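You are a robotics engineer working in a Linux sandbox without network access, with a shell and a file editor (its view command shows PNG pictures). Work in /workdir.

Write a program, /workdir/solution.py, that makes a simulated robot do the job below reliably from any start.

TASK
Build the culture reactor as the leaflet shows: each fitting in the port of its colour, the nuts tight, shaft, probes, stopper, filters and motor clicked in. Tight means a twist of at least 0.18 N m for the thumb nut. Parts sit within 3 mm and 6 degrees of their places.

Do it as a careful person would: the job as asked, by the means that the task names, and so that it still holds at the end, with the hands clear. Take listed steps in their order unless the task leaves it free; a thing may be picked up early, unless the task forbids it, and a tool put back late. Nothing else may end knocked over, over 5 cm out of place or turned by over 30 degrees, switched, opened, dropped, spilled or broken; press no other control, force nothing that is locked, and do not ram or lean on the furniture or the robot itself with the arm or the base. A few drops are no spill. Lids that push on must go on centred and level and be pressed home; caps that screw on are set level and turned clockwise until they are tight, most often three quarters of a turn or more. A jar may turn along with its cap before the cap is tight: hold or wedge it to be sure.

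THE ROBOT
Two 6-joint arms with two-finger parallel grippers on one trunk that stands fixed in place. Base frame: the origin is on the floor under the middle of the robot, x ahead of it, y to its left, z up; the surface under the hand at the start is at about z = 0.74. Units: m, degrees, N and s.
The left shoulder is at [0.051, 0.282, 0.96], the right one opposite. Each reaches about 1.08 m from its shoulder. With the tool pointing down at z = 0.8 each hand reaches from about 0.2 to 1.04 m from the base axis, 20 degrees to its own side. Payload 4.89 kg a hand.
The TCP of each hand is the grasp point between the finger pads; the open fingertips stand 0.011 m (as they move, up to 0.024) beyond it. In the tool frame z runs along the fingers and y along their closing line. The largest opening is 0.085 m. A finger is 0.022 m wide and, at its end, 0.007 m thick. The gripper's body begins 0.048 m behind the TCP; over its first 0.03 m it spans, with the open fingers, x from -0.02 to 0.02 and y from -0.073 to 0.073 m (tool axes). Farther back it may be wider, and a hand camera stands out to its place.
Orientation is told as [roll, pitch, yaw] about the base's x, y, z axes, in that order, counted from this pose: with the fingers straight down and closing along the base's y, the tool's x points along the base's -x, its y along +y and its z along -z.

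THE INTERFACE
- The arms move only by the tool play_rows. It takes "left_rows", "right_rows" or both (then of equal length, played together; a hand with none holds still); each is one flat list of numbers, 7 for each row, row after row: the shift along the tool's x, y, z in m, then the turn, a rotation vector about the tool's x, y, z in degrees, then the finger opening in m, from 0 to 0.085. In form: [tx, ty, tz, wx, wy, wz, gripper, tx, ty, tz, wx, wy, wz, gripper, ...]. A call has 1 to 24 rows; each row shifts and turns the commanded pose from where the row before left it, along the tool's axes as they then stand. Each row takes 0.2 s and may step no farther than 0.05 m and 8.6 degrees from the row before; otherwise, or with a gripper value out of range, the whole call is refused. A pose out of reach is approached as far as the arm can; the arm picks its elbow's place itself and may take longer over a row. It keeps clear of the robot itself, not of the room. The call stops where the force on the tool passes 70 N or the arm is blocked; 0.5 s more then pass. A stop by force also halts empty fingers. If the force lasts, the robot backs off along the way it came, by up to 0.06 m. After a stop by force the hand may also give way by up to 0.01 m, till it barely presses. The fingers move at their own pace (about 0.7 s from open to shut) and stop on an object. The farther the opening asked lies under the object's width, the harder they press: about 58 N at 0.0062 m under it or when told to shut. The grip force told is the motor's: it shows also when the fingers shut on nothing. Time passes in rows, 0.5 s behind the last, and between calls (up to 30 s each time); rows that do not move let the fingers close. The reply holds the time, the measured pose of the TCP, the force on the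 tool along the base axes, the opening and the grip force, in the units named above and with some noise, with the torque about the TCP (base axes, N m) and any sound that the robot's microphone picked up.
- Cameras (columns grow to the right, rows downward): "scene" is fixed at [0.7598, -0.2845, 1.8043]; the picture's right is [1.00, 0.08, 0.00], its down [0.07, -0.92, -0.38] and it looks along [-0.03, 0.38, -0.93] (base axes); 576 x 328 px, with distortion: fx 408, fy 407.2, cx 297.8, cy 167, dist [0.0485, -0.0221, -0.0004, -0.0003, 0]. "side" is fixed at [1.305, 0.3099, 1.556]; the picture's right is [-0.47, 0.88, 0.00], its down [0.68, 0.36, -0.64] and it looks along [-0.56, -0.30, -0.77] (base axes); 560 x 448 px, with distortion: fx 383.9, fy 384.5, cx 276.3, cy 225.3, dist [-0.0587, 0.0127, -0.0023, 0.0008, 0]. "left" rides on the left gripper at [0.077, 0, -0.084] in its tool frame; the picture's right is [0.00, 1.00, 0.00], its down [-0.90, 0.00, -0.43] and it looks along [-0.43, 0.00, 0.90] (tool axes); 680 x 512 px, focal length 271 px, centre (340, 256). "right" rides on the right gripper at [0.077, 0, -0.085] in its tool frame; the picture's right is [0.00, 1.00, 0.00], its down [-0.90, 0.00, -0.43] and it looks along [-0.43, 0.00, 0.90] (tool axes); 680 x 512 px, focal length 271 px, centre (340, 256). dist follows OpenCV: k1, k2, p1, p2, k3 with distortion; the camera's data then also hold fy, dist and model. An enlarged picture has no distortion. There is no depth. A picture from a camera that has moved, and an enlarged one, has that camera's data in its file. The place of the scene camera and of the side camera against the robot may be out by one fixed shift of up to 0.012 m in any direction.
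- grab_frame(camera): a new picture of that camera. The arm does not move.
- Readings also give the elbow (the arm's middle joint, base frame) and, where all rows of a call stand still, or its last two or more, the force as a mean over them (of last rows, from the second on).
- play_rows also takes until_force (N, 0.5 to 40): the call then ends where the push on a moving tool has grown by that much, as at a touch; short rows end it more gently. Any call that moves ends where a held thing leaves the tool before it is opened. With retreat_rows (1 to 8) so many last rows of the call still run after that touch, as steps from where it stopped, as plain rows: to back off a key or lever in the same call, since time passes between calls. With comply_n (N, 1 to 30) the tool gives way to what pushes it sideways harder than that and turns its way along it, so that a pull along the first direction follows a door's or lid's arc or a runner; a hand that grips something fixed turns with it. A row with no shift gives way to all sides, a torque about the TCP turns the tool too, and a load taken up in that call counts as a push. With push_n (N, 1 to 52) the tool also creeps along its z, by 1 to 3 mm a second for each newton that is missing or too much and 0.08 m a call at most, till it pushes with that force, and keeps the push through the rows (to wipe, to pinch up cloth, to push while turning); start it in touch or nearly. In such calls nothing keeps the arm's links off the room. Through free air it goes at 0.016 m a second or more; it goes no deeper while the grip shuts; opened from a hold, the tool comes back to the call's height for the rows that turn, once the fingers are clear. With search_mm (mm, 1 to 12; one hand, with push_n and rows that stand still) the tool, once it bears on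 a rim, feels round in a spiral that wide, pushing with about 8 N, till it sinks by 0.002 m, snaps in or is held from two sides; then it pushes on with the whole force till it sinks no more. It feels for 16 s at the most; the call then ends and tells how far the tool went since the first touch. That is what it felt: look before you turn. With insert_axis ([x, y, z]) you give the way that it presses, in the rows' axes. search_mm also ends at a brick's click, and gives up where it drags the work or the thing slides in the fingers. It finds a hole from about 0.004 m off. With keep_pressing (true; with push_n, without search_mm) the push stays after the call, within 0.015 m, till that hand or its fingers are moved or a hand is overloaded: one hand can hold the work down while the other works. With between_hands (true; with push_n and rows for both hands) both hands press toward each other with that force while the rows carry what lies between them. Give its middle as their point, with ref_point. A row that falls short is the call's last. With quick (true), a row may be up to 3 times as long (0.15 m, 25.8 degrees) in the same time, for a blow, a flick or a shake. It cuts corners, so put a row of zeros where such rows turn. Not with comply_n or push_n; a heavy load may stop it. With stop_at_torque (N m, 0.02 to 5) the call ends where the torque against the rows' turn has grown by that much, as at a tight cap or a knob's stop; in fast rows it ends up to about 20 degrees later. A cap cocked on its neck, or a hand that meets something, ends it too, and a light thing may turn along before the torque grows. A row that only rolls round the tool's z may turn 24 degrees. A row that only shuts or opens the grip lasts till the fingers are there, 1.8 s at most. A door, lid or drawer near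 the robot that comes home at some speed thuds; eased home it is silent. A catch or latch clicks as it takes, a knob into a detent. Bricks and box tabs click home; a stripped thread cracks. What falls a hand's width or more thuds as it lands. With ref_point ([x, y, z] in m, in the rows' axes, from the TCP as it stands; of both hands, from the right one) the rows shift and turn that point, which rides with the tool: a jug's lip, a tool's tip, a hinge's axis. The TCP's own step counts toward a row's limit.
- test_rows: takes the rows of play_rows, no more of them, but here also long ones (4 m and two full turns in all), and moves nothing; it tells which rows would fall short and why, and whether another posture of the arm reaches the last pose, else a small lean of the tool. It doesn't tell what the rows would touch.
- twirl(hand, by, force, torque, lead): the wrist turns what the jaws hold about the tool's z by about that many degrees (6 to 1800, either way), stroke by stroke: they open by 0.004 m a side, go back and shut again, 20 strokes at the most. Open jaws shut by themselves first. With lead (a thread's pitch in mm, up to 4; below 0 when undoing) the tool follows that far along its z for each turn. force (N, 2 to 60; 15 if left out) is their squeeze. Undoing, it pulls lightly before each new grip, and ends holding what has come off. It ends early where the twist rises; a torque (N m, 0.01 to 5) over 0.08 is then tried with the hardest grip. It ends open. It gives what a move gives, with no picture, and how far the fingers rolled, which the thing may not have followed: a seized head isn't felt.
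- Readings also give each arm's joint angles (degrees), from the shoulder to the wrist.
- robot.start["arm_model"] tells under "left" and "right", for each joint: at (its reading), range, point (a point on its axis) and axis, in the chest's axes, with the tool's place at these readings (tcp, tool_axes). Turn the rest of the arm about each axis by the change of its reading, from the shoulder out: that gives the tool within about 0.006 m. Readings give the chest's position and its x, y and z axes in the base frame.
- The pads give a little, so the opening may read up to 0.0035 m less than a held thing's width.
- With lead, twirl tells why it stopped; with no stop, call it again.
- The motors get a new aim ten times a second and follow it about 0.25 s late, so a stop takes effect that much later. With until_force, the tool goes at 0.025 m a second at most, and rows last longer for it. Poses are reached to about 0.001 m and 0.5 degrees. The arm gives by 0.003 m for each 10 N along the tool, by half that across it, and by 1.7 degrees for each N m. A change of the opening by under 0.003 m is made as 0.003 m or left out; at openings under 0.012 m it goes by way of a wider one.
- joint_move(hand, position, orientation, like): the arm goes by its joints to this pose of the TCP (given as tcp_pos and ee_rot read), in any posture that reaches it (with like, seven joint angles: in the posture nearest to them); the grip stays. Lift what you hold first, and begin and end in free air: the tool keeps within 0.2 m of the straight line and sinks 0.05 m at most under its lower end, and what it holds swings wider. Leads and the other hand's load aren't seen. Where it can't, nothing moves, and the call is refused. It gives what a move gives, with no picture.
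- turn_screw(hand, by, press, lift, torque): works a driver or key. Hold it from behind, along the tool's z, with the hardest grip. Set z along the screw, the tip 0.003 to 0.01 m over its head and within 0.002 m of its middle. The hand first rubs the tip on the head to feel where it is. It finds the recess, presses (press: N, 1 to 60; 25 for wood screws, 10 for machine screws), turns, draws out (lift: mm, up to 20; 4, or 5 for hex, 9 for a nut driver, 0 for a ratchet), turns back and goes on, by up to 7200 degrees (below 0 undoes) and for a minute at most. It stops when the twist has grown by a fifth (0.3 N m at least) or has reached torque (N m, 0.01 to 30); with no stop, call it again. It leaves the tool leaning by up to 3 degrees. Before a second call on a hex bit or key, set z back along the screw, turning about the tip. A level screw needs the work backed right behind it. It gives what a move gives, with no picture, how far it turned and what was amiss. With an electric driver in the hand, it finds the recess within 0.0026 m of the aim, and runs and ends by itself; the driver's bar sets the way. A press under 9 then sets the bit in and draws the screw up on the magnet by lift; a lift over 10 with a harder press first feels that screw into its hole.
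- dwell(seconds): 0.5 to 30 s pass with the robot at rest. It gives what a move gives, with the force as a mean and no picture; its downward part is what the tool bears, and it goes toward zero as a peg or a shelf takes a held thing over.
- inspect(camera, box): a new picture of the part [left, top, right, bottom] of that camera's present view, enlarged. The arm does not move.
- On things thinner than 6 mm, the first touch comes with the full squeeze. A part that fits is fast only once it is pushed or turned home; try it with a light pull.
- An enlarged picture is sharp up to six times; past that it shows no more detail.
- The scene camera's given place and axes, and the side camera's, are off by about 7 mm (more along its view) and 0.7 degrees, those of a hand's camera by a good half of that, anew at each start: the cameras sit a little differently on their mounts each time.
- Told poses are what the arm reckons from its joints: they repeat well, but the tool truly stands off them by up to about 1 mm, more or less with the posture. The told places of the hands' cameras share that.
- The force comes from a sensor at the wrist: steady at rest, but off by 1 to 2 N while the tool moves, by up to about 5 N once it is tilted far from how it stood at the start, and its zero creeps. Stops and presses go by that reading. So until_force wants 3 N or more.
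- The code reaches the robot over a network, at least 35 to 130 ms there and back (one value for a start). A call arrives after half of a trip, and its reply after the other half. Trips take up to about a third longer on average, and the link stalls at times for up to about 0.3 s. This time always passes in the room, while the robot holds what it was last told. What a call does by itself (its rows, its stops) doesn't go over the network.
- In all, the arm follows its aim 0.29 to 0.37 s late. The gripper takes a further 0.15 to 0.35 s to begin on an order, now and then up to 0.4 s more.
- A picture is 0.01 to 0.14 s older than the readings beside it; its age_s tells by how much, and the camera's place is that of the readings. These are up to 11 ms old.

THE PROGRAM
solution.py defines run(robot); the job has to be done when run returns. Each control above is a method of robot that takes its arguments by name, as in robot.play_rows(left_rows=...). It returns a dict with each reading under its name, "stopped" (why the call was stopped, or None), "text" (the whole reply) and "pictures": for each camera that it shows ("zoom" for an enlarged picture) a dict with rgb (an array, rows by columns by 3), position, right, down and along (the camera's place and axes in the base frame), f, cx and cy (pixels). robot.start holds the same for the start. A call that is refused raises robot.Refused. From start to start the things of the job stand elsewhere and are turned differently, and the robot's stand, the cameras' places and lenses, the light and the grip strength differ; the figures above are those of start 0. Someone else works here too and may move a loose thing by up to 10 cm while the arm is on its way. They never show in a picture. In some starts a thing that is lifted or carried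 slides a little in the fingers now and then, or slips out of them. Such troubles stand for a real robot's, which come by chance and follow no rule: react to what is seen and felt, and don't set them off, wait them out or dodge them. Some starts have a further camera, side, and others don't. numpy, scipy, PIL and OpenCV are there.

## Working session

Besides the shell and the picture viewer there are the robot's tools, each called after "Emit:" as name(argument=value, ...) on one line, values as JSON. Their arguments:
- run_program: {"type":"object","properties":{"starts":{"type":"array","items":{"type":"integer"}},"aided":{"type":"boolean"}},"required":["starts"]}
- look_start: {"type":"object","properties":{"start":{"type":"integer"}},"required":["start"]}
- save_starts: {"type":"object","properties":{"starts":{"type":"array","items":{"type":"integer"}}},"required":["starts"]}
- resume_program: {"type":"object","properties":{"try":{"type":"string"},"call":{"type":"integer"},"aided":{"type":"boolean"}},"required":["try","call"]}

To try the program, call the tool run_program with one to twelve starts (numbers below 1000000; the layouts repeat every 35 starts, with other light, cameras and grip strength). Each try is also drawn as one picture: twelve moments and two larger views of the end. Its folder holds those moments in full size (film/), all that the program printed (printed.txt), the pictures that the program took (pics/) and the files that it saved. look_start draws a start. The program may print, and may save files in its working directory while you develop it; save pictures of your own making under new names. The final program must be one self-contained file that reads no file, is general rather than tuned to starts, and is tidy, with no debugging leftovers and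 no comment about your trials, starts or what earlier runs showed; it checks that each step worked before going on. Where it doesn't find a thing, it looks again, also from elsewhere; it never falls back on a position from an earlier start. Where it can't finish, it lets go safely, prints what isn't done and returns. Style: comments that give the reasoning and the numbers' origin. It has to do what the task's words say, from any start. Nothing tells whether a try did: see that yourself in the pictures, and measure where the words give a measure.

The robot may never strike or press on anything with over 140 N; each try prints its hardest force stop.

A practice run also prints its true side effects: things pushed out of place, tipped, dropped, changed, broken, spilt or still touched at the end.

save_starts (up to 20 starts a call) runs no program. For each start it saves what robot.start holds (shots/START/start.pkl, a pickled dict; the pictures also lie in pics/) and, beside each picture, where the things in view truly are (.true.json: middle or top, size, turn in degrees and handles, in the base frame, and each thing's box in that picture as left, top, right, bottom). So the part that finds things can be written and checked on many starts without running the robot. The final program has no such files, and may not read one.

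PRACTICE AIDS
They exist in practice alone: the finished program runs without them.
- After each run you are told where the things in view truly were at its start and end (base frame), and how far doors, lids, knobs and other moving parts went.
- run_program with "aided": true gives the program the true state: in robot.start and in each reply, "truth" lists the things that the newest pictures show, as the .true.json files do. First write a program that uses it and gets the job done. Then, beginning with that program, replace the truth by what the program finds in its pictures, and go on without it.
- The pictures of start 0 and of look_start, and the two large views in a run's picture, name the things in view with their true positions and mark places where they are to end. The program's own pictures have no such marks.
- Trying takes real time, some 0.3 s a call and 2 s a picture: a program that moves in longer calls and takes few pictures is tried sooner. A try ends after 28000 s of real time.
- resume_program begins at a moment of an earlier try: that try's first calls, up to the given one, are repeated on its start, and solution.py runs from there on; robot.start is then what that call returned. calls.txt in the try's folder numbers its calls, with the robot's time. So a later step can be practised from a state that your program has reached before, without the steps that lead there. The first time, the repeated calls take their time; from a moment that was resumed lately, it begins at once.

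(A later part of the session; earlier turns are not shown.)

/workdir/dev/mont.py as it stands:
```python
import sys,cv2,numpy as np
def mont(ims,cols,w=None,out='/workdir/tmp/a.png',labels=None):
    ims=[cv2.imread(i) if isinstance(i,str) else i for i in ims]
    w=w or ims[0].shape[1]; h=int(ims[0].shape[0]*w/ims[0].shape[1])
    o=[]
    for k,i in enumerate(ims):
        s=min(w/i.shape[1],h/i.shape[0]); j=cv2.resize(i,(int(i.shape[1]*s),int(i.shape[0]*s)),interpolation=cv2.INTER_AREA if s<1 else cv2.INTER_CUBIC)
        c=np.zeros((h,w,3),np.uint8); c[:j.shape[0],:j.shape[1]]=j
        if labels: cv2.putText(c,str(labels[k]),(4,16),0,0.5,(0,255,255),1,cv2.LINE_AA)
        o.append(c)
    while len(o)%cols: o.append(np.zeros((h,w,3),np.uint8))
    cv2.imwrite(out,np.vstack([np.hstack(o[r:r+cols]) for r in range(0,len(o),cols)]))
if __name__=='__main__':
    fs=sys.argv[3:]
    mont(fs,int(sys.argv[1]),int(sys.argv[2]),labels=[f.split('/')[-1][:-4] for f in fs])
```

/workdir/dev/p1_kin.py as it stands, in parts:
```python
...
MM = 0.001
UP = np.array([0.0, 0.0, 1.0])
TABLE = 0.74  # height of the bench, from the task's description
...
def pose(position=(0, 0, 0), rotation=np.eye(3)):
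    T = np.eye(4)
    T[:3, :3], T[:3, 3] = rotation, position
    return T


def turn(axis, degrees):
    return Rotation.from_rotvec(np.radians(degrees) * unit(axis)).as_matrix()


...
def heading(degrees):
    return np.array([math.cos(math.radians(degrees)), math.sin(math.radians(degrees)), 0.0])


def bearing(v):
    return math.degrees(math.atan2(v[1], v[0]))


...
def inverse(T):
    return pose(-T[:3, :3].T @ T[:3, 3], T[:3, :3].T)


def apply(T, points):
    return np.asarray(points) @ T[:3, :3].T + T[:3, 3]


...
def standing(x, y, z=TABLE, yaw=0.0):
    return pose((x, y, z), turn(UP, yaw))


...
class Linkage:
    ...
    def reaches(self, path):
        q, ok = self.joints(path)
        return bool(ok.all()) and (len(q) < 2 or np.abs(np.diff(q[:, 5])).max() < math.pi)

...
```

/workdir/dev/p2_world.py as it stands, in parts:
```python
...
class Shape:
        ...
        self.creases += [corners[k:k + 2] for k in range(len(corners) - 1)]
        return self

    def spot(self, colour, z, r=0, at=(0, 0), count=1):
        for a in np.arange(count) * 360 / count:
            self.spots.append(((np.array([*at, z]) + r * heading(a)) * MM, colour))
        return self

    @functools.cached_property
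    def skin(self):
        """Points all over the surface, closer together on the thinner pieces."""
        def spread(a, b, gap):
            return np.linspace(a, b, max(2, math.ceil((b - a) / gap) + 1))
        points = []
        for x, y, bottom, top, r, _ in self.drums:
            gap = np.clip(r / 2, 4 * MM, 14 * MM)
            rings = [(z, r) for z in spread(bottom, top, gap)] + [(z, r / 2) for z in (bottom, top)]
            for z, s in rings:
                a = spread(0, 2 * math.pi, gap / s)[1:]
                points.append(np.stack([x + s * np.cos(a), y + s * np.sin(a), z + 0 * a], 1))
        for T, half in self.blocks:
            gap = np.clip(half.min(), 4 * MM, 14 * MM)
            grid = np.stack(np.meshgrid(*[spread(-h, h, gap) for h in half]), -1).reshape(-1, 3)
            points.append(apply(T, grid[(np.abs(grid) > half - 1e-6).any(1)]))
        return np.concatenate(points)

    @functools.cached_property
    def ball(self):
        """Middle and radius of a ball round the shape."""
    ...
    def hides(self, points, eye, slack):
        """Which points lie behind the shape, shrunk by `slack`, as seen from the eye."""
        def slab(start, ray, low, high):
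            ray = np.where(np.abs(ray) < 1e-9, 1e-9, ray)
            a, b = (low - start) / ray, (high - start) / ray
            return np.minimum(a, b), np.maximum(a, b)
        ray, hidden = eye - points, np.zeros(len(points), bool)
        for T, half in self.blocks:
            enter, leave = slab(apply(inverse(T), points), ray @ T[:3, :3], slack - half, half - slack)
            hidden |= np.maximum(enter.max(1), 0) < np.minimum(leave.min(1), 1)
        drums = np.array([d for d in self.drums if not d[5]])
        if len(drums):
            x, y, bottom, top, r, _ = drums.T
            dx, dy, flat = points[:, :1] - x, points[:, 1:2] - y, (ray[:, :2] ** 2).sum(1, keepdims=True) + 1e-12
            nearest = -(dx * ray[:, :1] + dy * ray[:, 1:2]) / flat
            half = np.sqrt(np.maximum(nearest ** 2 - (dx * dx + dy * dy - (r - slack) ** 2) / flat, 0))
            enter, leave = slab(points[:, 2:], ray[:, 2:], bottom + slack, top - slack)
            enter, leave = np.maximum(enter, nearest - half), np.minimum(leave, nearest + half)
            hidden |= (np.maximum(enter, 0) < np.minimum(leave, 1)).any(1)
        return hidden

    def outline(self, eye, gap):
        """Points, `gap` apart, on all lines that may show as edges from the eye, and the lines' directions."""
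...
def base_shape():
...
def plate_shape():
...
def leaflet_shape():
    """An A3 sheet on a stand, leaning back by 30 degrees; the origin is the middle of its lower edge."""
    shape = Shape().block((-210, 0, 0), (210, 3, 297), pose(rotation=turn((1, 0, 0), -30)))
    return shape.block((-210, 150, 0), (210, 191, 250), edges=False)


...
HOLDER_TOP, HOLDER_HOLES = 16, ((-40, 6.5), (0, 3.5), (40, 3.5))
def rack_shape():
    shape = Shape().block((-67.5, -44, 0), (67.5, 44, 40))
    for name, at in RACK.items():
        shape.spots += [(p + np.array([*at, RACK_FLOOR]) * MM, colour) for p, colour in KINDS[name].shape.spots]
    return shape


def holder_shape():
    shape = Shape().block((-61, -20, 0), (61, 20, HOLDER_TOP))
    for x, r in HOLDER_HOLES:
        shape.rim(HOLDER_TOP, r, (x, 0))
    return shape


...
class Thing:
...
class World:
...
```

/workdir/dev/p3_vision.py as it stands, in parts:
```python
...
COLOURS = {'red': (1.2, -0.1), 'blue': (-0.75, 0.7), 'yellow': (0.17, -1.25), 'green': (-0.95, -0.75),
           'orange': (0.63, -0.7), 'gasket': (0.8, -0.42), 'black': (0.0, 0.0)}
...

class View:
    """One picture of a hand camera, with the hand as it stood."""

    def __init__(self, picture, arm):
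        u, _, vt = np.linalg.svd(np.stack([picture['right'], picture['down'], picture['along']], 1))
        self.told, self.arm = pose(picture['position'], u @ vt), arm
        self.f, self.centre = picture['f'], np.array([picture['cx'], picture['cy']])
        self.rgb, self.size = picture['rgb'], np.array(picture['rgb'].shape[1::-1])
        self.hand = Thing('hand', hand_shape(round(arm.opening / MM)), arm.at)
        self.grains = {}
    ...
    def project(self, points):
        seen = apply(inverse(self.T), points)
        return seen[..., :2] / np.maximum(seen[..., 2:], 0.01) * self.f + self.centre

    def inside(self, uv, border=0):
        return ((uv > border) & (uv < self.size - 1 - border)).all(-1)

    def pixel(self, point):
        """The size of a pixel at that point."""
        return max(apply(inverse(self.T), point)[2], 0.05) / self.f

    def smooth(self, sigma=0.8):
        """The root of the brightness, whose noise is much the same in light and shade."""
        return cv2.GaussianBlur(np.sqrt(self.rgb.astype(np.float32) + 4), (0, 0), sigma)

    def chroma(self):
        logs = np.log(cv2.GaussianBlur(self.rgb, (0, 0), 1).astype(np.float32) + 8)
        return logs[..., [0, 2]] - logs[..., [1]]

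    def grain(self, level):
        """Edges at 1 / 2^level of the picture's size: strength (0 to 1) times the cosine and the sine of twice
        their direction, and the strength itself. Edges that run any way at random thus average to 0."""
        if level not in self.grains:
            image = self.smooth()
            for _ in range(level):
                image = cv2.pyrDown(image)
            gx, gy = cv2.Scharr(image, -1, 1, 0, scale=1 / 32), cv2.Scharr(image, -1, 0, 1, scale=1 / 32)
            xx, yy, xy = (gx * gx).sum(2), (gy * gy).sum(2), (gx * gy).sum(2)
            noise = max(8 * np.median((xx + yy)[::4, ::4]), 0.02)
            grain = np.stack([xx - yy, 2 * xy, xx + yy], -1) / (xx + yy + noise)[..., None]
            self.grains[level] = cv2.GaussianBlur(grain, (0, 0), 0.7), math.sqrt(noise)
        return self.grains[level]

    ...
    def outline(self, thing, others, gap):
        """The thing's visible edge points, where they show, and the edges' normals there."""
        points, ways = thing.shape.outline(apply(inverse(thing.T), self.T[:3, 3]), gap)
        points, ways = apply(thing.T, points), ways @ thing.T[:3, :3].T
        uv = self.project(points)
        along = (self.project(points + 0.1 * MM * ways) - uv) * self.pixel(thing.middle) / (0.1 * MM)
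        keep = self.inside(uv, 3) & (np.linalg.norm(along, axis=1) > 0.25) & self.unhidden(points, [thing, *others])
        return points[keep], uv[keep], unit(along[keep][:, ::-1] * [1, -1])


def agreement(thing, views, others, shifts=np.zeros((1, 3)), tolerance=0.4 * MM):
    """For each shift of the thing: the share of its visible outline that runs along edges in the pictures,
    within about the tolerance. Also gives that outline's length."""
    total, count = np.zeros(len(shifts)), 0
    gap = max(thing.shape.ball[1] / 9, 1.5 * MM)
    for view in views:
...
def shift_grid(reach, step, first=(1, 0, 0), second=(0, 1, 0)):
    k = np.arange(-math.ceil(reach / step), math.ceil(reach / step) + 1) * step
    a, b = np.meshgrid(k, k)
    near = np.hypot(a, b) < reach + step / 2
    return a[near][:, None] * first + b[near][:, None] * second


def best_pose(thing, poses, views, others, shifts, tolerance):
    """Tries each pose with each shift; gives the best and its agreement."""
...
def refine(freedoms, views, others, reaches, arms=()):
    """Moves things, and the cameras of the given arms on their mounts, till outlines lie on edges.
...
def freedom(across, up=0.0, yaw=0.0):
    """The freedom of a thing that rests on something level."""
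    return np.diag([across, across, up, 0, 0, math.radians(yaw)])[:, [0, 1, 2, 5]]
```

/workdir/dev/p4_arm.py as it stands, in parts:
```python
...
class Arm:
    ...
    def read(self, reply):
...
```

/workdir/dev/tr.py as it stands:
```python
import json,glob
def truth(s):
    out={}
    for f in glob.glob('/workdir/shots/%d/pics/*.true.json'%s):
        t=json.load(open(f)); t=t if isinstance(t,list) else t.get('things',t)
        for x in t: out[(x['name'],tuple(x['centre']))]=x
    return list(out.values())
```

Emit:
run_program(starts=[1,4,9,22,26,13], aided=true)

```text
start 1: the program ran to its end; ended at 49 s after 29 calls; force stops 0; side effects: none; picture: runs/012_start1/film.png
truly, at the start (base frame, m): reactor base middle [0.922, 0.058, 0.806], turned -131.0 degrees; steel impeller middle [0.805, 0.38, 0.75], turned 133.0 degrees; spacer sleeve middle [0.728, 0.228, 0.75], turned -129.0 degrees; plastic impeller middle [0.608, 0.029, 0.75], turned -80.0 degrees; drive coupling middle [0.629, 0.215, 0.749], turned -161.0 degrees; head plate middle [1.063, 0.184, 0.752], turned 130.0 degrees; air pipe middle [0.797, -0.076, 0.804], turned -138.0 degrees; vent condenser middle [0.8, -0.01, 0.787], turned -138.0 degrees; stirrer shaft middle [0.763, -0.106, 0.804], turned -138.0 degrees; thumb nut middle [0.886, 0.293, 0.749], turned 102.0 degrees; thumb nut middle [0.848, 0.26, 0.749], turned -50.0 degrees; thumb nut middle [0.629, 0.12, 0.749], turned -70.0 degrees; acidity probe middle [0.765, -0.04, 0.799], turned -138.0 degrees; oxygen probe middle [0.832, -0.046, 0.799], turned -138.0 degrees; temperature probe middle [0.731, -0.071, 0.794], turned -138.0 degrees; blanking stopper middle [0.537, -0.181, 0.749], turned -97.0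 degrees
truly, at the end (base frame, m): reactor base middle [0.922, 0.058, 0.806], turned -131.0 degrees; steel impeller middle [0.805, 0.38, 0.75], turned 133.0 degrees; spacer sleeve middle [0.728, 0.228, 0.75], turned -129.0 degrees; plastic impeller middle [0.608, 0.029, 0.75], turned -80.0 degrees; drive coupling middle [0.629, 0.215, 0.749], turned -161.0 degrees; head plate middle [1.063, 0.184, 0.752], turned 130.0 degrees; air pipe middle [0.797, -0.076, 0.804], turned -138.0 degrees; vent condenser middle [0.8, -0.01, 0.787], turned -138.0 degrees; stirrer shaft middle [0.763, -0.106, 0.804], turned -138.0 degrees; thumb nut middle [0.886, 0.293, 0.749], turned 102.0 degrees; thumb nut middle [0.848, 0.26, 0.749], turned -50.0 degrees; thumb nut middle [0.629, 0.12, 0.749], turned -70.0 degrees; acidity probe middle [0.765, -0.04, 0.799], turned -138.0 degrees; oxygen probe middle [0.832, -0.046, 0.799], turned -138.0 degrees; temperature probe middle [0.731, -0.071, 0.794], turned -138.0 degrees; blanking stopper middle [0.537, -0.181, 0.749], turned -97.0 degrees

start 4: the program ran to its end; ended at 48 s after 29 calls; force stops 0; side effects: none; picture: runs/012_start4/film.png
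truly, at the start (base frame, m): reactor base middle [0.888, 0.058, 0.806], turned 133.0 degrees; steel impeller middle [0.615, 0.091, 0.75], turned 9.0 degrees; spacer sleeve middle [0.939, 0.242, 0.75], turned 25.0 degrees; plastic impeller middle [0.967, -0.075, 0.75], turned 180.0 degrees; drive coupling middle [0.972, -0.195, 0.749], turned -47.0 degrees; head plate middle [1.107, 0.273, 0.752], turned 28.0 degrees; air pipe middle [0.768, -0.163, 0.804], turned -136.0 degrees; vent condenser middle [0.768, -0.096, 0.787], turned -136.0 degrees; stirrer shaft middle [0.735, -0.194, 0.804], turned -136.0 degrees; thumb nut middle [0.69, 0.086, 0.749], turned 126.0 degrees; thumb nut middle [0.782, 0.197, 0.749], turned -55.0 degrees; thumb nut middle [0.7, 0.206, 0.749], turned 140.0 degrees; acidity probe middle [0.735, -0.128, 0.799], turned -136.0 degrees; oxygen probe middle [0.801, -0.131, 0.799], turned -136.0 degrees; temperature probe middle [0.701, -0.16, 0.794], turned -136.0 degrees; blanking stopper middle [0.515, 0.051, 0.749], turned -146.0 degrees
truly, at the end (base frame, m): reactor base middle [0.888, 0.058, 0.806], turned 133.0 degrees; steel impeller middle [0.615, 0.091, 0.75], turned 9.0 degrees; spacer sleeve middle [0.939, 0.242, 0.75], turned 25.0 degrees; plastic impeller middle [0.967, -0.075, 0.75], turned 180.0 degrees; drive coupling middle [0.972, -0.195, 0.749], turned -47.0 degrees; head plate middle [1.107, 0.273, 0.752], turned 28.0 degrees; air pipe middle [0.768, -0.163, 0.804], turned -136.0 degrees; vent condenser middle [0.768, -0.096, 0.787], turned -136.0 degrees; stirrer shaft middle [0.735, -0.194, 0.804], turned -136.0 degrees; thumb nut middle [0.69, 0.086, 0.749], turned 126.0 degrees; thumb nut middle [0.782, 0.197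, 0.749], turned -55.0 degrees; thumb nut middle [0.7, 0.206, 0.749], turned 140.0 degrees; acidity probe middle [0.735, -0.128, 0.799], turned -136.0 degrees; oxygen probe middle [0.801, -0.131, 0.799], turned -136.0 degrees; temperature probe middle [0.701, -0.16, 0.794], turned -136.0 degrees; blanking stopper middle [0.515, 0.051, 0.749], turned -146.0 degrees

start 9: the program ran to its end; ended at 49 s after 29 calls; force stops 0; side effects: none; picture: runs/012_start9/film.png
truly, at the start (base frame, m): reactor base middle [0.723, 0.031, 0.806], turned -96.0 degrees; steel impeller middle [0.88, -0.056, 0.75], turned 124.0 degrees; spacer sleeve middle [0.923, 0.146, 0.75], turned 170.0 degrees; plastic impeller middle [0.729, 0.197, 0.75], turned 74.0 degrees; drive coupling middle [0.464, 0.107, 0.749], turned 46.0 degrees; head plate middle [1.065, 0.13, 0.752], turned -128.0 degrees; air pipe middle [0.517, -0.119, 0.804], turned 156.0 degrees; vent condenser middle [0.579, -0.093, 0.787], turned 156.0 degrees; stirrer shaft middle [0.475, -0.101, 0.804], turned 156.0 degrees; thumb nut middle [0.876, 0.189, 0.749], turned 64.0 degrees; thumb nut middle [0.632, 0.17, 0.749], turned -54.0 degrees; thumb nut middle [0.801, 0.258, 0.749], turned -82.0 degrees; acidity probe middle [0.536, -0.075, 0.799], turned 156.0 degrees; oxygen probe middle [0.559, -0.137, 0.799], turned 156.0 degrees; temperature probe middle [0.494, -0.057, 0.794], turned 156.0 degrees; blanking stopper middle [0.332, 0.08, 0.749], turned 15.0 degrees
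truly, at the end (base frame, m): reactor base middle [0.723, 0.031, 0.806], turned -96.0 degrees; steel impeller middle [0.88, -0.056, 0.75], turned 124.0 degrees; spacer sleeve middle [0.923, 0.146, 0.75], turned 170.0 degrees; plastic impeller middle [0.729, 0.197, 0.75], turned 74.0 degrees; drive coupling middle [0.464, 0.107, 0.749], turned 46.0 degrees; head plate middle [1.065, 0.13, 0.752], turned -128.0 degrees; air pipe middle [0.517, -0.119, 0.804], turned 156.0 degrees; vent condenser middle [0.579, -0.093, 0.787], turned 156.0 degrees; stirrer shaft middle [0.475, -0.101, 0.804], turned 156.0 degrees; thumb nut middle [0.876, 0.189, 0.749], turned 64.0 degrees; thumb nut middle [0.632, 0.17, 0.749], turned -54.0 degrees; thumb nut middle [0.801, 0.258, 0.749], turned -82.0 degrees; acidity probe middle [0.536, -0.075, 0.799], turned 156.0 degrees; oxygen probe middle [0.559, -0.137, 0.799], turned 156.0 degrees; temperature probe middle [0.494, -0.057, 0.794], turned 156.0 degrees; blanking stopper middle [0.332, 0.08, 0.749], turned 15.0 degrees

start 22: the program ran to its end; ended at 50 s after 29 calls; force stops 0; side effects: none; picture: runs/012_start22/film.png
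truly, at the start (base frame, m): reactor base middle [0.787, -0.085, 0.806], turned -178.0 degrees; steel impeller middle [0.602, -0.231, 0.75], turned 96.0 degrees; spacer sleeve middle [0.557, 0.028, 0.75], turned -114.0 degrees; plastic impeller middle [0.903, 0.101, 0.75], turned -172.0 degrees; drive coupling middle [0.636, 0.105, 0.749], turned -142.0 degrees; head plate middle [1.006, -0.124, 0.752], turned -1.0 degrees; air pipe middle [0.562, -0.156, 0.804], turned 171.0 degrees; vent condenser middle [0.615, -0.116, 0.787], turned 171.0 degrees; stirrer shaft middle [0.517, -0.149, 0.804], turned 171.0 degrees; thumb nut middle [0.741, 0.049, 0.749], turned 164.0 degrees; thumb nut middle [0.723, 0.108, 0.749], turned -49.0 degrees; thumb nut middle [0.975, 0.09, 0.749], turned 176.0 degrees; acidity probe middle [0.57, -0.108, 0.799], turned 171.0 degrees; oxygen probe middle [0.607, -0.163, 0.799], turned 171.0 degrees; temperature probe middle [0.524, -0.101, 0.794], turned 171.0 degrees; blanking stopper middle [0.666, 0.061, 0.749], turned 110.0 degrees
truly, at the end (base frame, m): reactor base middle [0.787, -0.085, 0.806], turned -178.0 degrees; steel impeller middle [0.602, -0.231, 0.75], turned 96.0 degrees; spacer sleeve middle [0.557, 0.028, 0.75], turned -114.0 degrees; plastic impeller middle [0.903, 0.101, 0.75], turned -172.0 degrees; drive coupling middle [0.636, 0.105, 0.749], turned -142.0 degrees; head plate middle [1.006, -0.124, 0.752], turned -1.0 degrees; air pipe middle [0.562, -0.156, 0.804], turned 171.0 degrees; vent condenser middle [0.615, -0.116, 0.787], turned 171.0 degrees; stirrer shaft middle [0.517, -0.149, 0.804], turned 171.0 degrees; thumb nut middle [0.741, 0.049, 0.749], turned 164.0 degrees; thumb nut middle [0.723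, 0.108, 0.749], turned -49.0 degrees; thumb nut middle [0.975, 0.09, 0.749], turned 176.0 degrees; acidity probe middle [0.57, -0.108, 0.799], turned 171.0 degrees; oxygen probe middle [0.607, -0.163, 0.799], turned 171.0 degrees; temperature probe middle [0.524, -0.101, 0.794], turned 171.0 degrees; blanking stopper middle [0.666, 0.061, 0.749], turned 110.0 degrees

start 26: the program ran to its end; ended at 49 s after 29 calls; force stops 0; side effects: none; picture: runs/012_start26/film.png
truly, at the start (base frame, m): reactor base middle [0.876, 0.104, 0.806], turned -38.0 degrees; steel impeller middle [0.649, 0.251, 0.75], turned -67.0 degrees; spacer sleeve middle [0.514, 0.029, 0.75], turned 106.0 degrees; plastic impeller middle [0.699, 0.116, 0.75], turned -26.0 degrees; drive coupling middle [0.728, -0.158, 0.749], turned -143.0 degrees; head plate middle [1.017, 0.301, 0.752], turned -179.0 degrees; air pipe middle [0.823, -0.109, 0.804], turned -132.0 degrees; vent condenser middle [0.818, -0.042, 0.787], turned -132.0 degrees; stirrer shaft middle [0.792, -0.143, 0.804], turned -132.0 degrees; thumb nut middle [0.763, 0.382, 0.749], turned -77.0 degrees; thumb nut middle [0.733, 0.268, 0.749], turned -38.0 degrees; thumb nut middle [0.71, 0.336, 0.749], turned 169.0 degrees; acidity probe middle [0.787, -0.077, 0.799], turned -132.0 degrees; oxygen probe middle [0.853, -0.074, 0.799], turned -132.0 degrees; temperature probe middle [0.756, -0.111, 0.794], turned -132.0 degrees; blanking stopper middle [0.756, 0.213, 0.749], turned -167.0 degrees
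truly, at the end (base frame, m): reactor base middle [0.876, 0.104, 0.806], turned -38.0 degrees; steel impeller middle [0.649, 0.251, 0.75], turned -67.0 degrees; spacer sleeve middle [0.514, 0.029, 0.75], turned 106.0 degrees; plastic impeller middle [0.699, 0.116, 0.75], turned -26.0 degrees; drive coupling middle [0.728, -0.158, 0.749], turned -143.0 degrees; head plate middle [1.017, 0.301, 0.752], turned -179.0 degrees; air pipe middle [0.823, -0.109, 0.804], turned -132.0 degrees; vent condenser middle [0.818, -0.042, 0.787], turned -132.0 degrees; stirrer shaft middle [0.792, -0.143, 0.804], turned -132.0 degrees; thumb nut middle [0.763, 0.382, 0.749], turned -77.0 degrees; thumb nut middle [0.733, 0.268, 0.749], turned -38.0 degrees; thumb nut middle [0.71, 0.336, 0.749], turned 169.0 degrees; acidity probe middle [0.787, -0.077, 0.799], turned -132.0 degrees; oxygen probe middle [0.853, -0.074, 0.799], turned -132.0 degrees; temperature probe middle [0.756, -0.111, 0.794], turned -132.0 degrees; blanking stopper middle [0.756, 0.213, 0.749], turned -167.0 degrees

start 13: the program ran to its end; ended at 48 s after 29 calls; force stops 0; side effects: none; picture: runs/012_start13/film.png
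truly, at the start (base frame, m): reactor base middle [0.792, 0.122, 0.806], turned 134.0 degrees; steel impeller middle [0.786, 0.326, 0.75], turned -59.0 degrees; spacer sleeve middle [0.75, 0.402, 0.75], turned 158.0 degrees; plastic impeller middle [0.652, 0.198, 0.75], turned -109.0 degrees; drive coupling middle [0.579, 0.137, 0.749], turned 61.0 degrees; head plate middle [1.081, 0.325, 0.752], turned 50.0 degrees; air pipe middle [0.74, -0.095, 0.804], turned -133.0 degrees; vent condenser middle [0.736, -0.029, 0.787], turned -133.0 degrees; stirrer shaft middle [0.708, -0.129, 0.804], turned -133.0 degrees; thumb nut middle [0.945, 0.365, 0.749], turned 131.0 degrees; thumb nut middle [0.859, 0.33, 0.749], turned 131.0 degrees; thumb nut middle [1.004, 0.416, 0.749], turned -74.0 degrees; acidity probe middle [0.704, -0.062, 0.799], turned -133.0 degrees; oxygen probe middle [0.771, -0.061, 0.799], turned -133.0 degrees; temperature probe middle [0.673, -0.096, 0.794], turned -133.0 degrees; blanking stopper middle [0.96, 0.104, 0.749], turned 29.0 degrees
truly, at the end (base frame, m): reactor base middle [0.792, 0.122, 0.806], turned 134.0 degrees; steel impeller middle [0.786, 0.326, 0.75], turned -59.0 degrees; spacer sleeve middle [0.75, 0.402, 0.75], turned 158.0 degrees; plastic impeller middle [0.652, 0.198, 0.75], turned -109.0 degrees; drive coupling middle [0.579, 0.137, 0.749], turned 61.0 degrees; head plate middle [1.081, 0.325, 0.752], turned 50.0 degrees; air pipe middle [0.74, -0.095, 0.804], turned -133.0 degrees; vent condenser middle [0.736, -0.029, 0.787], turned -133.0 degrees; stirrer shaft middle [0.708, -0.129, 0.804], turned -133.0 degrees; thumb nut middle [0.945, 0.365, 0.749], turned 131.0 degrees; thumb nut middle [0.859, 0.33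, 0.749], turned 131.0 degrees; thumb nut middle [1.004, 0.416, 0.749], turned -74.0 degrees; acidity probe middle [0.704, -0.062, 0.799], turned -133.0 degrees; oxygen probe middle [0.771, -0.061, 0.799], turned -133.0 degrees; temperature probe middle [0.673, -0.096, 0.794], turned -133.0 degrees; blanking stopper middle [0.96, 0.104, 0.749], turned 29.0 degrees
```

```bash
cd /workdir/dev; cat > p5_survey.py <<'E'
from p4_arm import *


# ---------------------------------------------------------------- finding things on the bench

class Plan:
    """Several pictures laid over each other as seen from above. Only what lies at the chosen height coincides."""
    CELL = 3 * MM

    def __init__(self, views, low=(0.15, -0.65), high=(1.4, 0.7)):
        self.views, self.low = views, np.array(low[:2])
        self.size = tuple(int(n) for n in (np.array(high[:2]) - self.low) / self.CELL)
        self.chromas, self.layers = [view.chroma() for view in views], {}

    def laid(self, images, z):
        """The images, one for each view, on the level z, and where each of them reaches."""
        maps, masks = [], []
        for view, image in zip(self.views, images):
            lens = np.array([[view.f, 0, view.centre[0]], [0, view.f, view.centre[1]], [0, 0, 1]])
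            level = np.array([[self.CELL, 0, self.low[0]], [0, self.CELL, self.low[1]], [0, 0, z], [0, 0, 1]])
            H = lens @ inverse(view.T)[:3] @ level
            ahead = np.add.outer(H[2, 1] * np.arange(self.size[1]), H[2, 0] * np.arange(self.size[0])) + H[2, 2] > 0
            both = cv2.warpPerspective(np.dstack([image, np.ones(image.shape[:2], np.float32)]), H, self.size,
                                       flags=cv2.INTER_LINEAR | cv2.WARP_INVERSE_MAP)
            maps.append(both[..., :-1])
            masks.append((both[..., -1:] > 0.99) & ahead[..., None])
        return np.array(maps), np.array(masks)

    def mean(self, images, z):
        maps, masks = self.laid(images, z)
        return (maps * masks).sum(0) / np.maximum(masks.sum(0), min(2, len(maps))).astype(np.float32)

    def colour(self, name, z):
        """How much each place looks like that colour; 'bench' is any bluish, 'other' any other colour."""
        if (name, z) not in self.layers:
            if name in COLOURS:
                images = [np.exp(-((c - np.float32(COLOURS[name])) ** 2).sum(2) / 0.18) for c in self.chromas]
            else:
                images = [((c[..., 1] - c[..., 0] > 0.1) == (name == 'bench')).astype(np.float32) for c in self.chromas]
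            self.layers[name, z] = self.mean([cv2.GaussianBlur(i, (0, 0), 1.5) for i in images], z)[..., 0]
        return self.layers[name, z]

    def grain(self, z):
        """As View.grain, for edges that lie on that level."""
        if z not in self.layers:
            maps, masks = self.laid([view.smooth(1.2) for view in self.views], z)
            total, count = 0, 0
            for image, mask in zip(maps, masks):
                mask = cv2.erode(mask.astype(np.uint8), np.ones((3, 3)))[..., None]
                total, count = total + edge_grain(image, 0.05) * mask, count + mask
            self.layers[z] = cv2.GaussianBlur(total / np.maximum(count, 2).astype(np.float32), (0, 0), 0.7)
        return self.layers[z]

    def cell(self, point):
        return (np.asarray(point)[..., :2] - self.low) / self.CELL

    def point(self, cell):
        return np.asarray(cell) * self.CELL + self.low

    def hunt(self, marks, yaws, allowed):
        """The best place and turn for a pattern. `marks(yaw)` lists its (map, offset, weight)."""
        x, y, w, h = cv2.boundingRect(allowed.astype(np.uint8))
        best = -np.inf, None
        for yaw in yaws:
            score = np.zeros((h, w), np.float32)
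            for layer, offset, weight in marks(yaw):
                middle = np.array([x + (w - 1) / 2, y + (h - 1) / 2]) + np.round(offset[:2] / self.CELL)
                cv2.scaleAdd(cv2.getRectSubPix(layer, (w, h), middle), weight, score, score)
            _, top, _, (u, v) = cv2.minMaxLoc(score, allowed[y:y + h, x:x + w].astype(np.uint8))
            if top > best[0]:
                best = top, standing(*self.point((x + u, y + v)), yaw=yaw)
        return best

    def hunt_colours(self, spots, yaws, allowed):
        def marks(yaw):
            return [(self.colour(colour, round(TABLE + p[2], 3)), turn(UP, yaw) @ p, 1 / len(spots)) for p, colour in spots]
        return self.hunt(marks, yaws, allowed)

    def hunt_outline(self, corners, z, yaws, allowed):
        """As above, for a polygon of edges on one level."""
        grain = cv2.split(self.grain(z))
        sides = list(zip(corners, np.roll(corners, -1, 0)))
        points = [(a + (b - a) * k, bearing(b - a) + 90) for a, b in sides
                  for k in np.linspace(0.1, 0.9, round(np.linalg.norm(b - a) / 0.012))]

        def marks(yaw):
            return [(grain[k], turn(UP, yaw)[:2, :2] @ p, heading(2 * (normal + yaw))[k] / len(points))
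                    for p, normal in points for k in (0, 1)]
        return self.hunt(marks, yaws, allowed)

    def area(self, polygon, grown=0.0):
        mask = np.zeros(self.size[::-1], np.uint8)
        cv2.fillConvexPoly(mask, cv2.convexHull(np.round(self.cell(polygon)).astype(np.int32)), 1)
        if grown > 0:
            return cv2.distanceTransform(1 - mask, cv2.DIST_L2, 3) * self.CELL <= grown
        return cv2.distanceTransform(mask, cv2.DIST_L2, 3) * self.CELL > -grown

    def bench(self):
        """The corners of the largest bluish patch, as a rectangle."""
        blue = cv2.morphologyEx((self.colour('bench', TABLE) > 0.6).astype(np.uint8), cv2.MORPH_OPEN, np.ones((7, 7)))
        patches, _ = cv2.findContours(blue, cv2.RETR_EXTERNAL, cv2.CHAIN_APPROX_SIMPLE)
        return self.point(cv2.boxPoints(cv2.minAreaRect(max(patches, key=cv2.contourArea))))

    def clutter(self, known, allowed):
        """Places with edges that the known things do not account for, strongest first."""
        images = []
        for view in self.views:
            free = np.ones(view.rgb.shape[:2], np.uint8)
            for thing in [view.hand, *known]:
                for piece in thing.shape.pieces:
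                    piece = apply(thing.T, piece)
                    if apply(inverse(view.T), piece)[:, 2].min() > 0.02:
                        cv2.fillConvexPoly(free, cv2.convexHull(view.project(piece).astype(np.int32)), 0)
            free = cv2.erode(free, np.ones((7, 7))).astype(np.float32)
            images.append(np.dstack([view.grain(0)[0][..., 2] * free, free]))
        maps, masks = self.laid([cv2.GaussianBlur(image, (0, 0), 1.2) for image in images], TABLE + 0.012)
        edges, seen = cv2.split(cv2.GaussianBlur((maps * masks).sum(0), (0, 0), 8 * MM / self.CELL))
        density = edges / np.maximum(seen, min(1.5, len(maps)))
        self.density = density
        floor = np.median(density[allowed & (seen > 0.5)]) if (allowed & (seen > 0.5)).any() else 0
        peaks = (density == cv2.dilate(density, np.ones((11, 11)))) & (density > floor + 0.04) & allowed
        v, u = np.nonzero(peaks)
        order = np.argsort(-density[v, u])
        return [(self.point((u[k], v[k])), density[v[k], u[k]] - floor) for k in order]


def rectangle(length, width):
    return np.array([(-1, -1), (1, -1), (1, 1), (-1, 1)]) * [length * MM / 2, width * MM / 2]


def leaflet_spots():
    """Paper along the sheet's lower edge, bench before it and beside its ends."""
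    along = np.linspace(-0.2, 0.2, 11)
    spots = [((x, 0.008, 0), 'other') for x in along] + [((x, -0.008, 0), 'bench') for x in along]
    for x, y in itertools.product((-1, 1), (0.02, 0.06, 0.1, 0.14)):
        spots += [((x * 0.2, y, 0), 'other'), ((x * 0.22, y, 0), 'bench')]
    return [(np.array(p), colour) for p, colour in spots]


def spins(T, angles):
    return [T @ pose(rotation=turn(UP, a)) for a in angles]


def find_big_things(views, world):
    """Finds the bench and all the large things on it. Gives them with their agreements."""
    plan = Plan(views)
    world.bench = plan.bench()
    free, found = plan.area(world.bench, -0.03), []

    def take(name, shape, T, yaws=(-4, 0, 4), reach=6 * MM):
        thing = Thing(name, shape, T)
        near = [view for view in views if view.inside(view.project(thing.middle))]
        thing.T, _ = best_pose(thing, spins(T, yaws), near, found, shift_grid(reach, 2 * MM), 2 * MM)
        found.append(thing)
        free[plan.area(apply(thing.T, shape.skin), 0.01)] = False

    base, plate, rack = base_shape(), plate_shape(), rack_shape()
    take('base', base, plan.hunt_colours(base.spots, [0], free)[1], range(0, 360, 5), 2 * MM)
    coloured = [spot for spot in plate.spots if spot[1] != 'black']
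    take('head plate', plate, plan.hunt_colours(coloured, range(0, 360, 8), free)[1])
    take('rack', rack, plan.hunt_colours(rack.spots, range(0, 360, 5), free)[1])
    side = bearing(world.bench[1] - world.bench[0])
    squarely = [side + quarter + skew for quarter in (0, 90, 180, 270) for skew in (-6, -3, 0, 3, 6)]
    take('leaflet', leaflet_shape(), plan.hunt_colours(leaflet_spots(), squarely, free)[1], (-1.5, 0, 1.5), 12 * MM)
    top = TABLE + HOLDER_TOP * MM
    take('holder', holder_shape(), plan.hunt_outline(rectangle(122, 40), top, range(0, 180, 4), free)[1], (-2, 0, 2, 178, 180, 182))
    arms = list({view.arm for view in views})
    refine({thing: freedom(5 * MM, yaw=3) for thing in found}, views, [], (6 * MM, 4 * MM, 2.5 * MM, 1.5 * MM, 1 * MM), arms)
    return found
E
python3 - <<'E'
s=open('/workdir/dev/p3_vision.py').read()
old=s[s.index("            gx, gy = cv2.Scharr"):s.index("        return self.grains[level]")]
s=s.replace(old,'''            gx, gy = slopes(image)
            noise = max(8 * np.median((gx * gx + gy * gy)[::4, ::4].sum(2)), 0.02)
            self.grains[level] = cv2.GaussianBlur(edge_grain(image, noise), (0, 0), 0.7), math.sqrt(noise)
''')
s=s.replace('''class View:
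''','''def slopes(image):
    return cv2.Scharr(image, -1, 1, 0, scale=1 / 32), cv2.Scharr(image, -1, 0, 1, scale=1 / 32)


def edge_grain(image, noise):
    """Edge strength (0 to 1) times the cosine and the sine of twice the edge normal's direction, and the strength
    itself. In the first two, edges that run any way at random average to 0."""
    gx, gy = slopes(image)
    xx, yy, xy = (cv2.transform(product, np.ones((1, 3))) for product in (gx * gx, gy * gy, gx * gy))
    return cv2.merge([value / (xx + yy + np.float32(noise)) for value in (xx - yy, 2 * xy, xx + yy)])


class View:
''')
old=s[s.index('        """Edges at 1 / 2^level'):s.index("        if level not in self.grains")]
s=s.replace(old,'''        """The edges at 1 / 2^level of the picture's size, and the slope that counts as half an edge."""
''')
open('/workdir/dev/p3_vision.py','w').write(s)
s=open('/workdir/dev/p2_world.py').read()
s=s.replace('''    @functools.cached_property
    def skin(self):
        """Points all over the surface, closer together on the thinner pieces."""''','''    @functools.cached_property
    def pieces(self):
        """Points all over the surface of each drum and block, closer together on the thinner ones."""''')
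s=s.replace('''            for z, s in rings:
                a = spread(0, 2 * math.pi, gap / s)[1:]
                points.append(np.stack([x + s * np.cos(a), y + s * np.sin(a), z + 0 * a], 1))
''','''            points.append(np.array([(x + s * math.cos(a), y + s * math.sin(a), z)
                                    for z, s in rings for a in spread(0, 2 * math.pi, gap / s)[1:]]))
''')
s=s.replace('''        return np.concatenate(points)

    @functools.cached_property
    def ball''','''        return points

    @functools.cached_property
    def skin(self):
        return np.concatenate(self.pieces)

    @functools.cached_property
    def ball''')
open('/workdir/dev/p2_world.py','w').write(s)
E
cat > dv.py <<'E'
"""offline helpers"""
import pickle, time, sys
from p5_survey import *
from mont import mont
from tr import truth
class FA:
    def __init__(s, side): s.side = side; s.camera_fix = np.eye(4); s.opening = .085; s.at = np.eye(4)
def mkview(l, arm):
    arm.at, arm.opening = l['at'], l['opening']; T = l['told']
    return View(dict(position=T[:3, 3], right=T[:3, 0], down=T[:3, 1], along=T[:3, 2], f=l['f'], cx=l['centre'][0], cy=l['centre'][1], rgb=cv2.imdecode(l['jpg'], 1)), arm)
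def load(s):
    arms = {k: FA(k) for k in ('left', 'right')}
    return [mkview(l, arms[l['side']]) for l in pickle.load(open('/workdir/data/sv_%d.pkl' % s, 'rb'))], arms
def overlay(v, things, others=(), k=1, gap=None):
    im = cv2.resize(np.ascontiguousarray(v.rgb[:, :, ::-1]), None, fx=k, fy=k, interpolation=cv2.INTER_CUBIC)
    for t in things:
        for u in v.outline(t, [o for o in [*things, *others] if o is not t], gap or 7 * v.pixel(t.middle) / k)[1]:
            cv2.circle(im, tuple(np.round(((u + .5) * k - .5) * 16).astype(int).tolist()), 10, (255, 0, 255), -1, cv2.LINE_AA, 4)
    return im
def fixtxt(a): return '%s mm %s deg' % (np.round(a.camera_fix[:3, 3] * 1e3, 1), np.round(Rotation.from_matrix(a.camera_fix[:3, :3]).as_rotvec(degrees=True), 2))
E
cat > t1.py <<'E'
from dv import *
cv2.setNumThreads(1)
ims = []
for s in map(int, sys.argv[1:]):
    V, arms = load(s); w = World(); t0 = time.process_time(); found = find_big_things(V, w)
    print(s, 'cpu %.1f' % (time.process_time() - t0), [fixtxt(a) for a in arms.values()])
    T = {x['name']: x for x in truth(s)}
    for t in found:
        tr = T.get({'base': 'reactor base', 'rack': 'air pipe'}.get(t.name, t.name))
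        print('  ', t.name, np.round(t.T[:2, 3], 4), round(bearing(t.T[:, 0]), 1), 'agree %.2f' % agreement(t, V, [o for o in found if o is not t], tolerance=.001)[0][0], tr and (tr['centre'][:2], tr['yaw']))
    p = Plan(V); c = p.clutter(found, p.area(w.bench, -.012)); print('  ', [(np.round(a, 3).tolist(), round(float(b), 2)) for a, b in c])
    d = cv2.cvtColor((np.clip(p.density * 3, 0, 1) * 255).astype(np.uint8), cv2.COLOR_GRAY2BGR); cv2.polylines(d, [p.cell(w.bench).astype(np.int32)], True, (0, 255, 0))
    for a, b in c: cv2.circle(d, tuple(p.cell(a).astype(int).tolist()), 8, (0, 0, 255))
    ims += [overlay(V[3], found), overlay(V[8], found), d[::-1]]
mont(ims, 3, 660)
E
python3 t1.py 1 9
```

```text
1 cpu 1.8 ['[0. 0. 0.] mm [0. 0. 0.] deg', '[0. 0. 0.] mm [0. 0. 0.] deg']
   base [0.919 0.056] 0.0 agree 0.00 ([0.922, 0.058], -131.0)
   head plate [1.066 0.184] 124.0 agree 0.00 ([1.063, 0.184], 130.0)
   rack [ 0.775 -0.059] -144.0 agree 0.00 ([0.797, -0.076], -138.0)
   leaflet [1.166 0.121] -136.5 agree 0.00 None
   holder [ 0.676 -0.023] 42.0 agree 0.00 None
   [([0.801, 0.379], 0.71), ([0.582, -0.053], 0.71), ([0.63, 0.217], 0.71), ([1.317, 0.286], 0.69), ([0.75, 0.115], 0.68), ([0.609, 0.034], 0.68), ([0.543, -0.182], 0.65), ([0.834, -0.077], 0.65), ([0.678, -0.236], 0.65), ([0.723, 0.067], 0.63), ([1.272, 0.256], 0.63), ([0.723, 0.229], 0.62), ([1.053, -0.044], 0.61), ([1.122, 0.214], 0.57), ([0.912, -0.041], 0.54), ([1.02, 0.028], 0.53), ([0.876, 0.283], 0.51), ([0.831, 0.082], 0.49), ([1.029, 0.079], 0.49), ([0.825, 0.025], 0.48), ([0.84, 0.253], 0.48), ([0.624, 0.118], 0.48), ([1.194, 0.181], 0.47), ([1.17, 0.154], 0.45), ([0.888, 0.154], 0.39), ([0.903, 0.175], 0.39), ([1.17, -0.056], 0.35), ([1.044, 0.265], 0.31), ([1.122, -0.017], 0.29), ([1.11, 0.091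], 0.27), ([0.714, -0.098], 0.25), ([0.66, -0.065], 0.15), ([0.726, -0.032], 0.15), ([0.897, 0.487], 0.15), ([0.861, 0.439], 0.14), ([0.906, -0.416], 0.13), ([0.762, 0.265], 0.11), ([0.99, 0.226], 0.11), ([0.762, -0.194], 0.11), ([0.729, 0.307], 0.1), ([1.224, 0.007], 0.09), ([1.185, -0.005], 0.08), ([0.534, -0.047], 0.08), ([0.9, 0.436], 0.08), ([0.495, 0.067], 0.07), ([0.846, 0.352], 0.07), ([0.963, 0.502], 0.06), ([0.969, 0.484], 0.06), ([0.558, 0.136], 0.06), ([0.909, 0.409], 0.05), ([0.468, -0.056], 0.04), ([0.627, -0.278], 0.04)]
9 cpu 1.8 ['[0. 0. 0.] mm [0. 0. 0.] deg', '[0. 0. 0.] mm [0. 0. 0.] deg']
   base [0.721 0.032] 0.0 agree 0.00 ([0.723, 0.031], -96.0)
   head plate [1.051 0.133] -132.0 agree 0.00 ([1.065, 0.13], -128.0)
   rack [ 0.529 -0.08 ] 126.0 agree 0.00 ([0.517, -0.119], 156.0)
   leaflet [0.611 0.109] 175.5 agree 0.00 None
   holder [1.159 0.277] 90.0 agree 0.00 None
   [([0.879, -0.056], 0.73), ([0.318, -0.062], 0.71), ([0.33, 0.079], 0.68), ([0.393, -0.086], 0.67), ([0.726, 0.196], 0.62), ([0.921, 0.145], 0.59), ([0.867, 0.184], 0.49), ([0.624, 0.172], 0.45), ([0.792, 0.253], 0.44), ([0.81, 0.103], 0.32), ([1.119, 0.103], 0.32), ([1.035, 0.214], 0.29), ([1.095, 0.181], 0.26), ([0.66, 0.127], 0.21), ([0.741, 0.13], 0.15), ([0.459, 0.121], 0.14), ([0.987, 0.16], 0.14), ([0.819, -0.074], 0.1), ([0.531, 0.316], 0.09), ([0.702, 0.31], 0.07), ([0.384, 0.034], 0.06), ([0.624, 0.001], 0.04), ([0.66, 0.271], 0.04), ([1.023, 0.307], 0.04), ([0.9, 0.241], 0.04)]
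```

View /workdir/tmp/a.png

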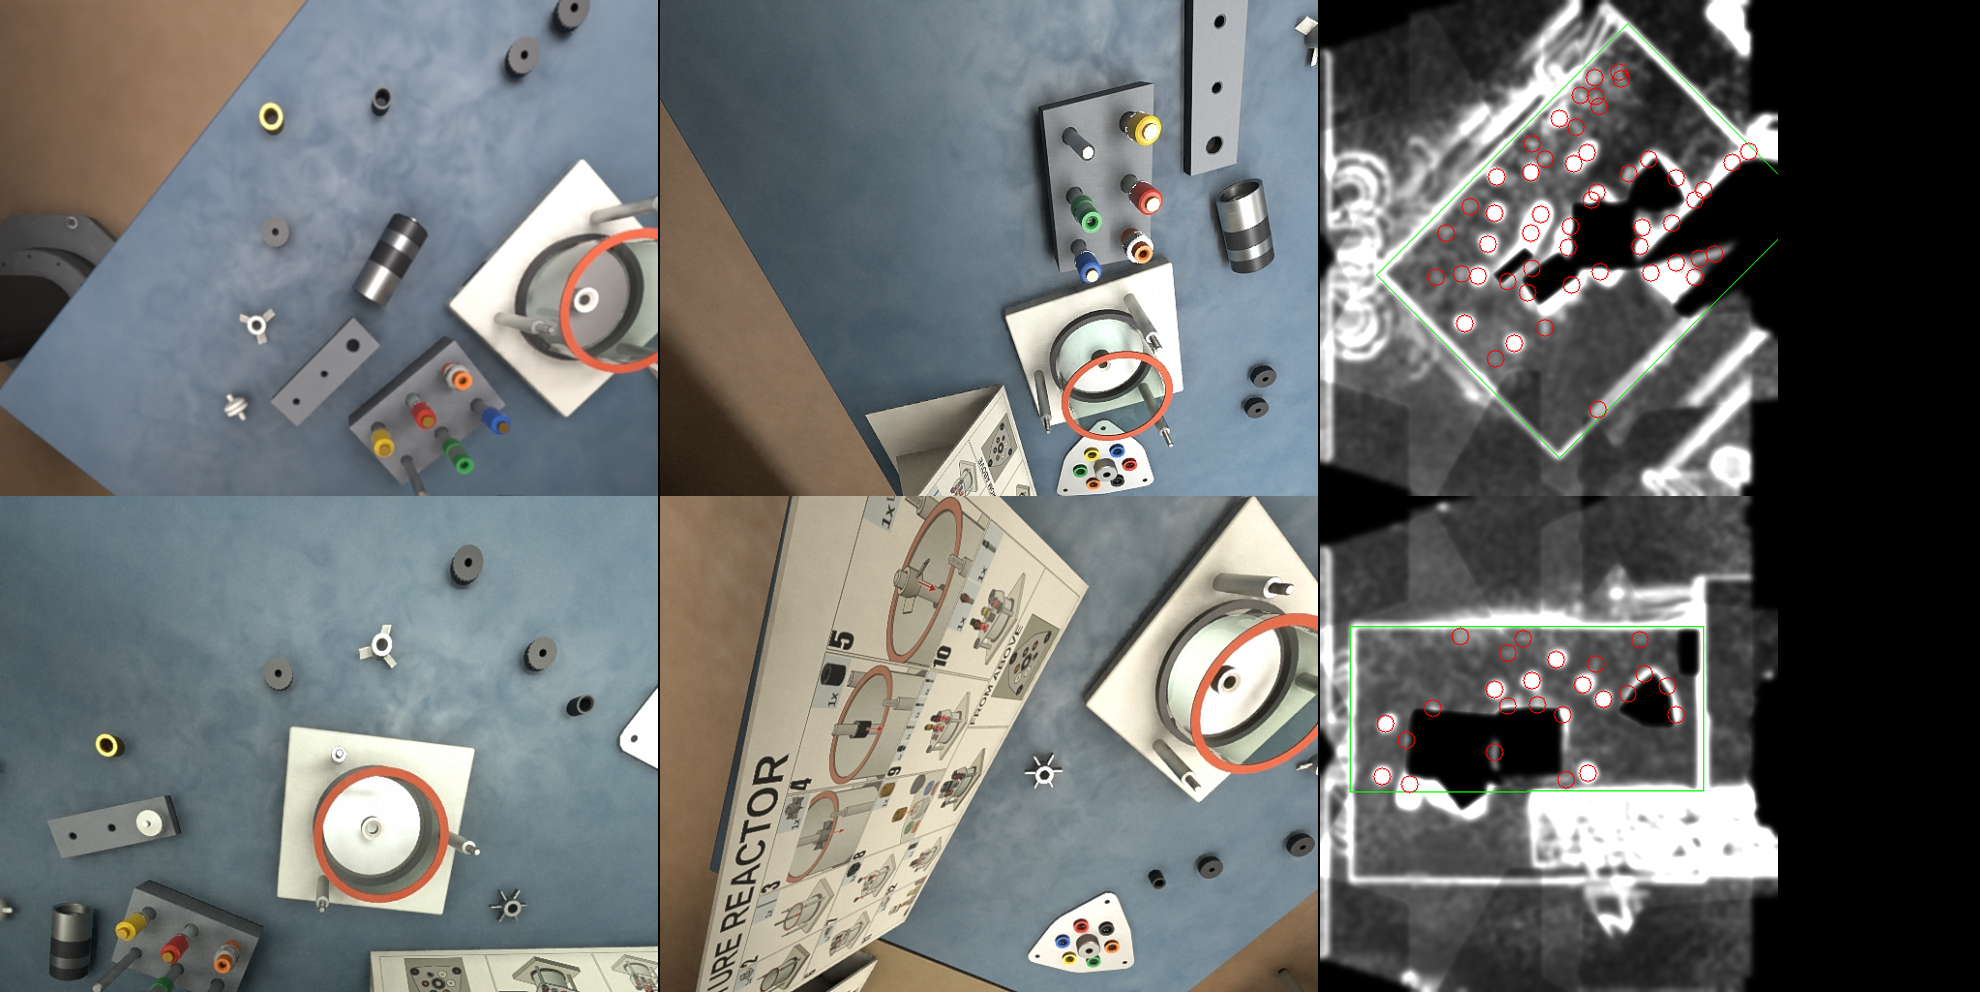

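```bash
cd /workdir/dev; python3 - <<'E'
s=open('p2_world.py').read()
s=s.replace('''            hidden |= np.maximum(enter.max(1), 0) < np.minimum(leave.min(1), 1)
''','''            enter, leave = enter.max(1), leave.min(1)
            hidden |= (np.maximum(enter, 0) < leave) & (leave < 1)  # a block round the eye is the camera's housing
''')
open('p2_world.py','w').write(s)
s=open('p5_survey.py').read()
s=s.replace('''        """The corners of the largest bluish patch, as a rectangle."""''','''        """The corners of the rectangle round the large bluish patches."""''')
s=s.replace('''        return self.point(cv2.boxPoints(cv2.minAreaRect(max(patches, key=cv2.contourArea))))''','''        least = max(map(cv2.contourArea, patches)) / 12
        return self.point(cv2.boxPoints(cv2.minAreaRect(np.concatenate([p for p in patches if cv2.contourArea(p) > least]))))''')
open('p5_survey.py','w').write(s)
E
sed -i 's/print(.  ., \[(np.round(a, 3).tolist(), round(float(b), 2)) for a, b in c\])/print("  ", [round(float(b), 2) for a, b in c])/' t1.py; python3 t1.py 1 9
```

```text
1 cpu 2.6 ['[0.7 0.8 3. ] mm [-0.25  0.08  0.08] deg', '[6.7 2.7 4.4] mm [ 0.16 -0.16  0.  ] deg']
   base [0.9237 0.0578] -130.6 agree 0.60 ([0.922, 0.058], -131.0)
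   head plate [1.0745 0.1927] 130.3 agree 0.74 ([1.063, 0.184], 130.0)
   rack [ 0.7826 -0.0581] -138.4 agree 0.70 ([0.797, -0.076], -138.0)
   leaflet [1.1711 0.1303] -135.0 agree 0.53 None
   holder [ 0.6773 -0.0173] -135.0 agree 0.73 None
   [0.72, 0.71, 0.7, 0.7, 0.69, 0.69, 0.68, 0.64, 0.63, 0.62, 0.58, 0.55, 0.52, 0.48, 0.46, 0.4, 0.36, 0.36, 0.35, 0.34, 0.33, 0.32, 0.31, 0.3, 0.28, 0.27, 0.26, 0.26, 0.26, 0.23, 0.23, 0.21, 0.21, 0.21, 0.21, 0.2, 0.19, 0.19, 0.16, 0.15, 0.14, 0.13, 0.12, 0.12, 0.12, 0.12, 0.12, 0.12, 0.11, 0.11, 0.1, 0.1, 0.1, 0.09, 0.09, 0.08, 0.08, 0.07, 0.07, 0.07, 0.05, 0.05, 0.05, 0.05, 0.04, 0.04, 0.04]
9 cpu 2.5 ['[-0.8 -0.7  1.1] mm [-0.29  0.22 -0.02] deg', '[-2.1 -1.   5.7] mm [ 0.35  0.19 -0.1 ] deg']
   base [0.7242 0.0306] -96.1 agree 0.70 ([0.723, 0.031], -96.0)
   head plate [1.0551 0.1374] -128.3 agree 0.78 ([1.065, 0.13], -128.0)
   rack [ 0.528  -0.0976] 156.5 agree 0.70 ([0.517, -0.119], 156.0)
   leaflet [ 0.9401 -0.1073] -178.1 agree 0.67 None
   holder [0.4589 0.0274] -168.4 agree 0.71 None
   [0.73, 0.7, 0.69, 0.67, 0.66, 0.62, 0.61, 0.59, 0.47, 0.47, 0.45, 0.42, 0.42, 0.42, 0.34, 0.33, 0.33, 0.32, 0.3, 0.26, 0.25, 0.23, 0.23, 0.22, 0.21, 0.2, 0.17, 0.16, 0.16, 0.16, 0.14, 0.12, 0.1, 0.1, 0.09, 0.07, 0.07, 0.06, 0.06, 0.05, 0.04]
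```

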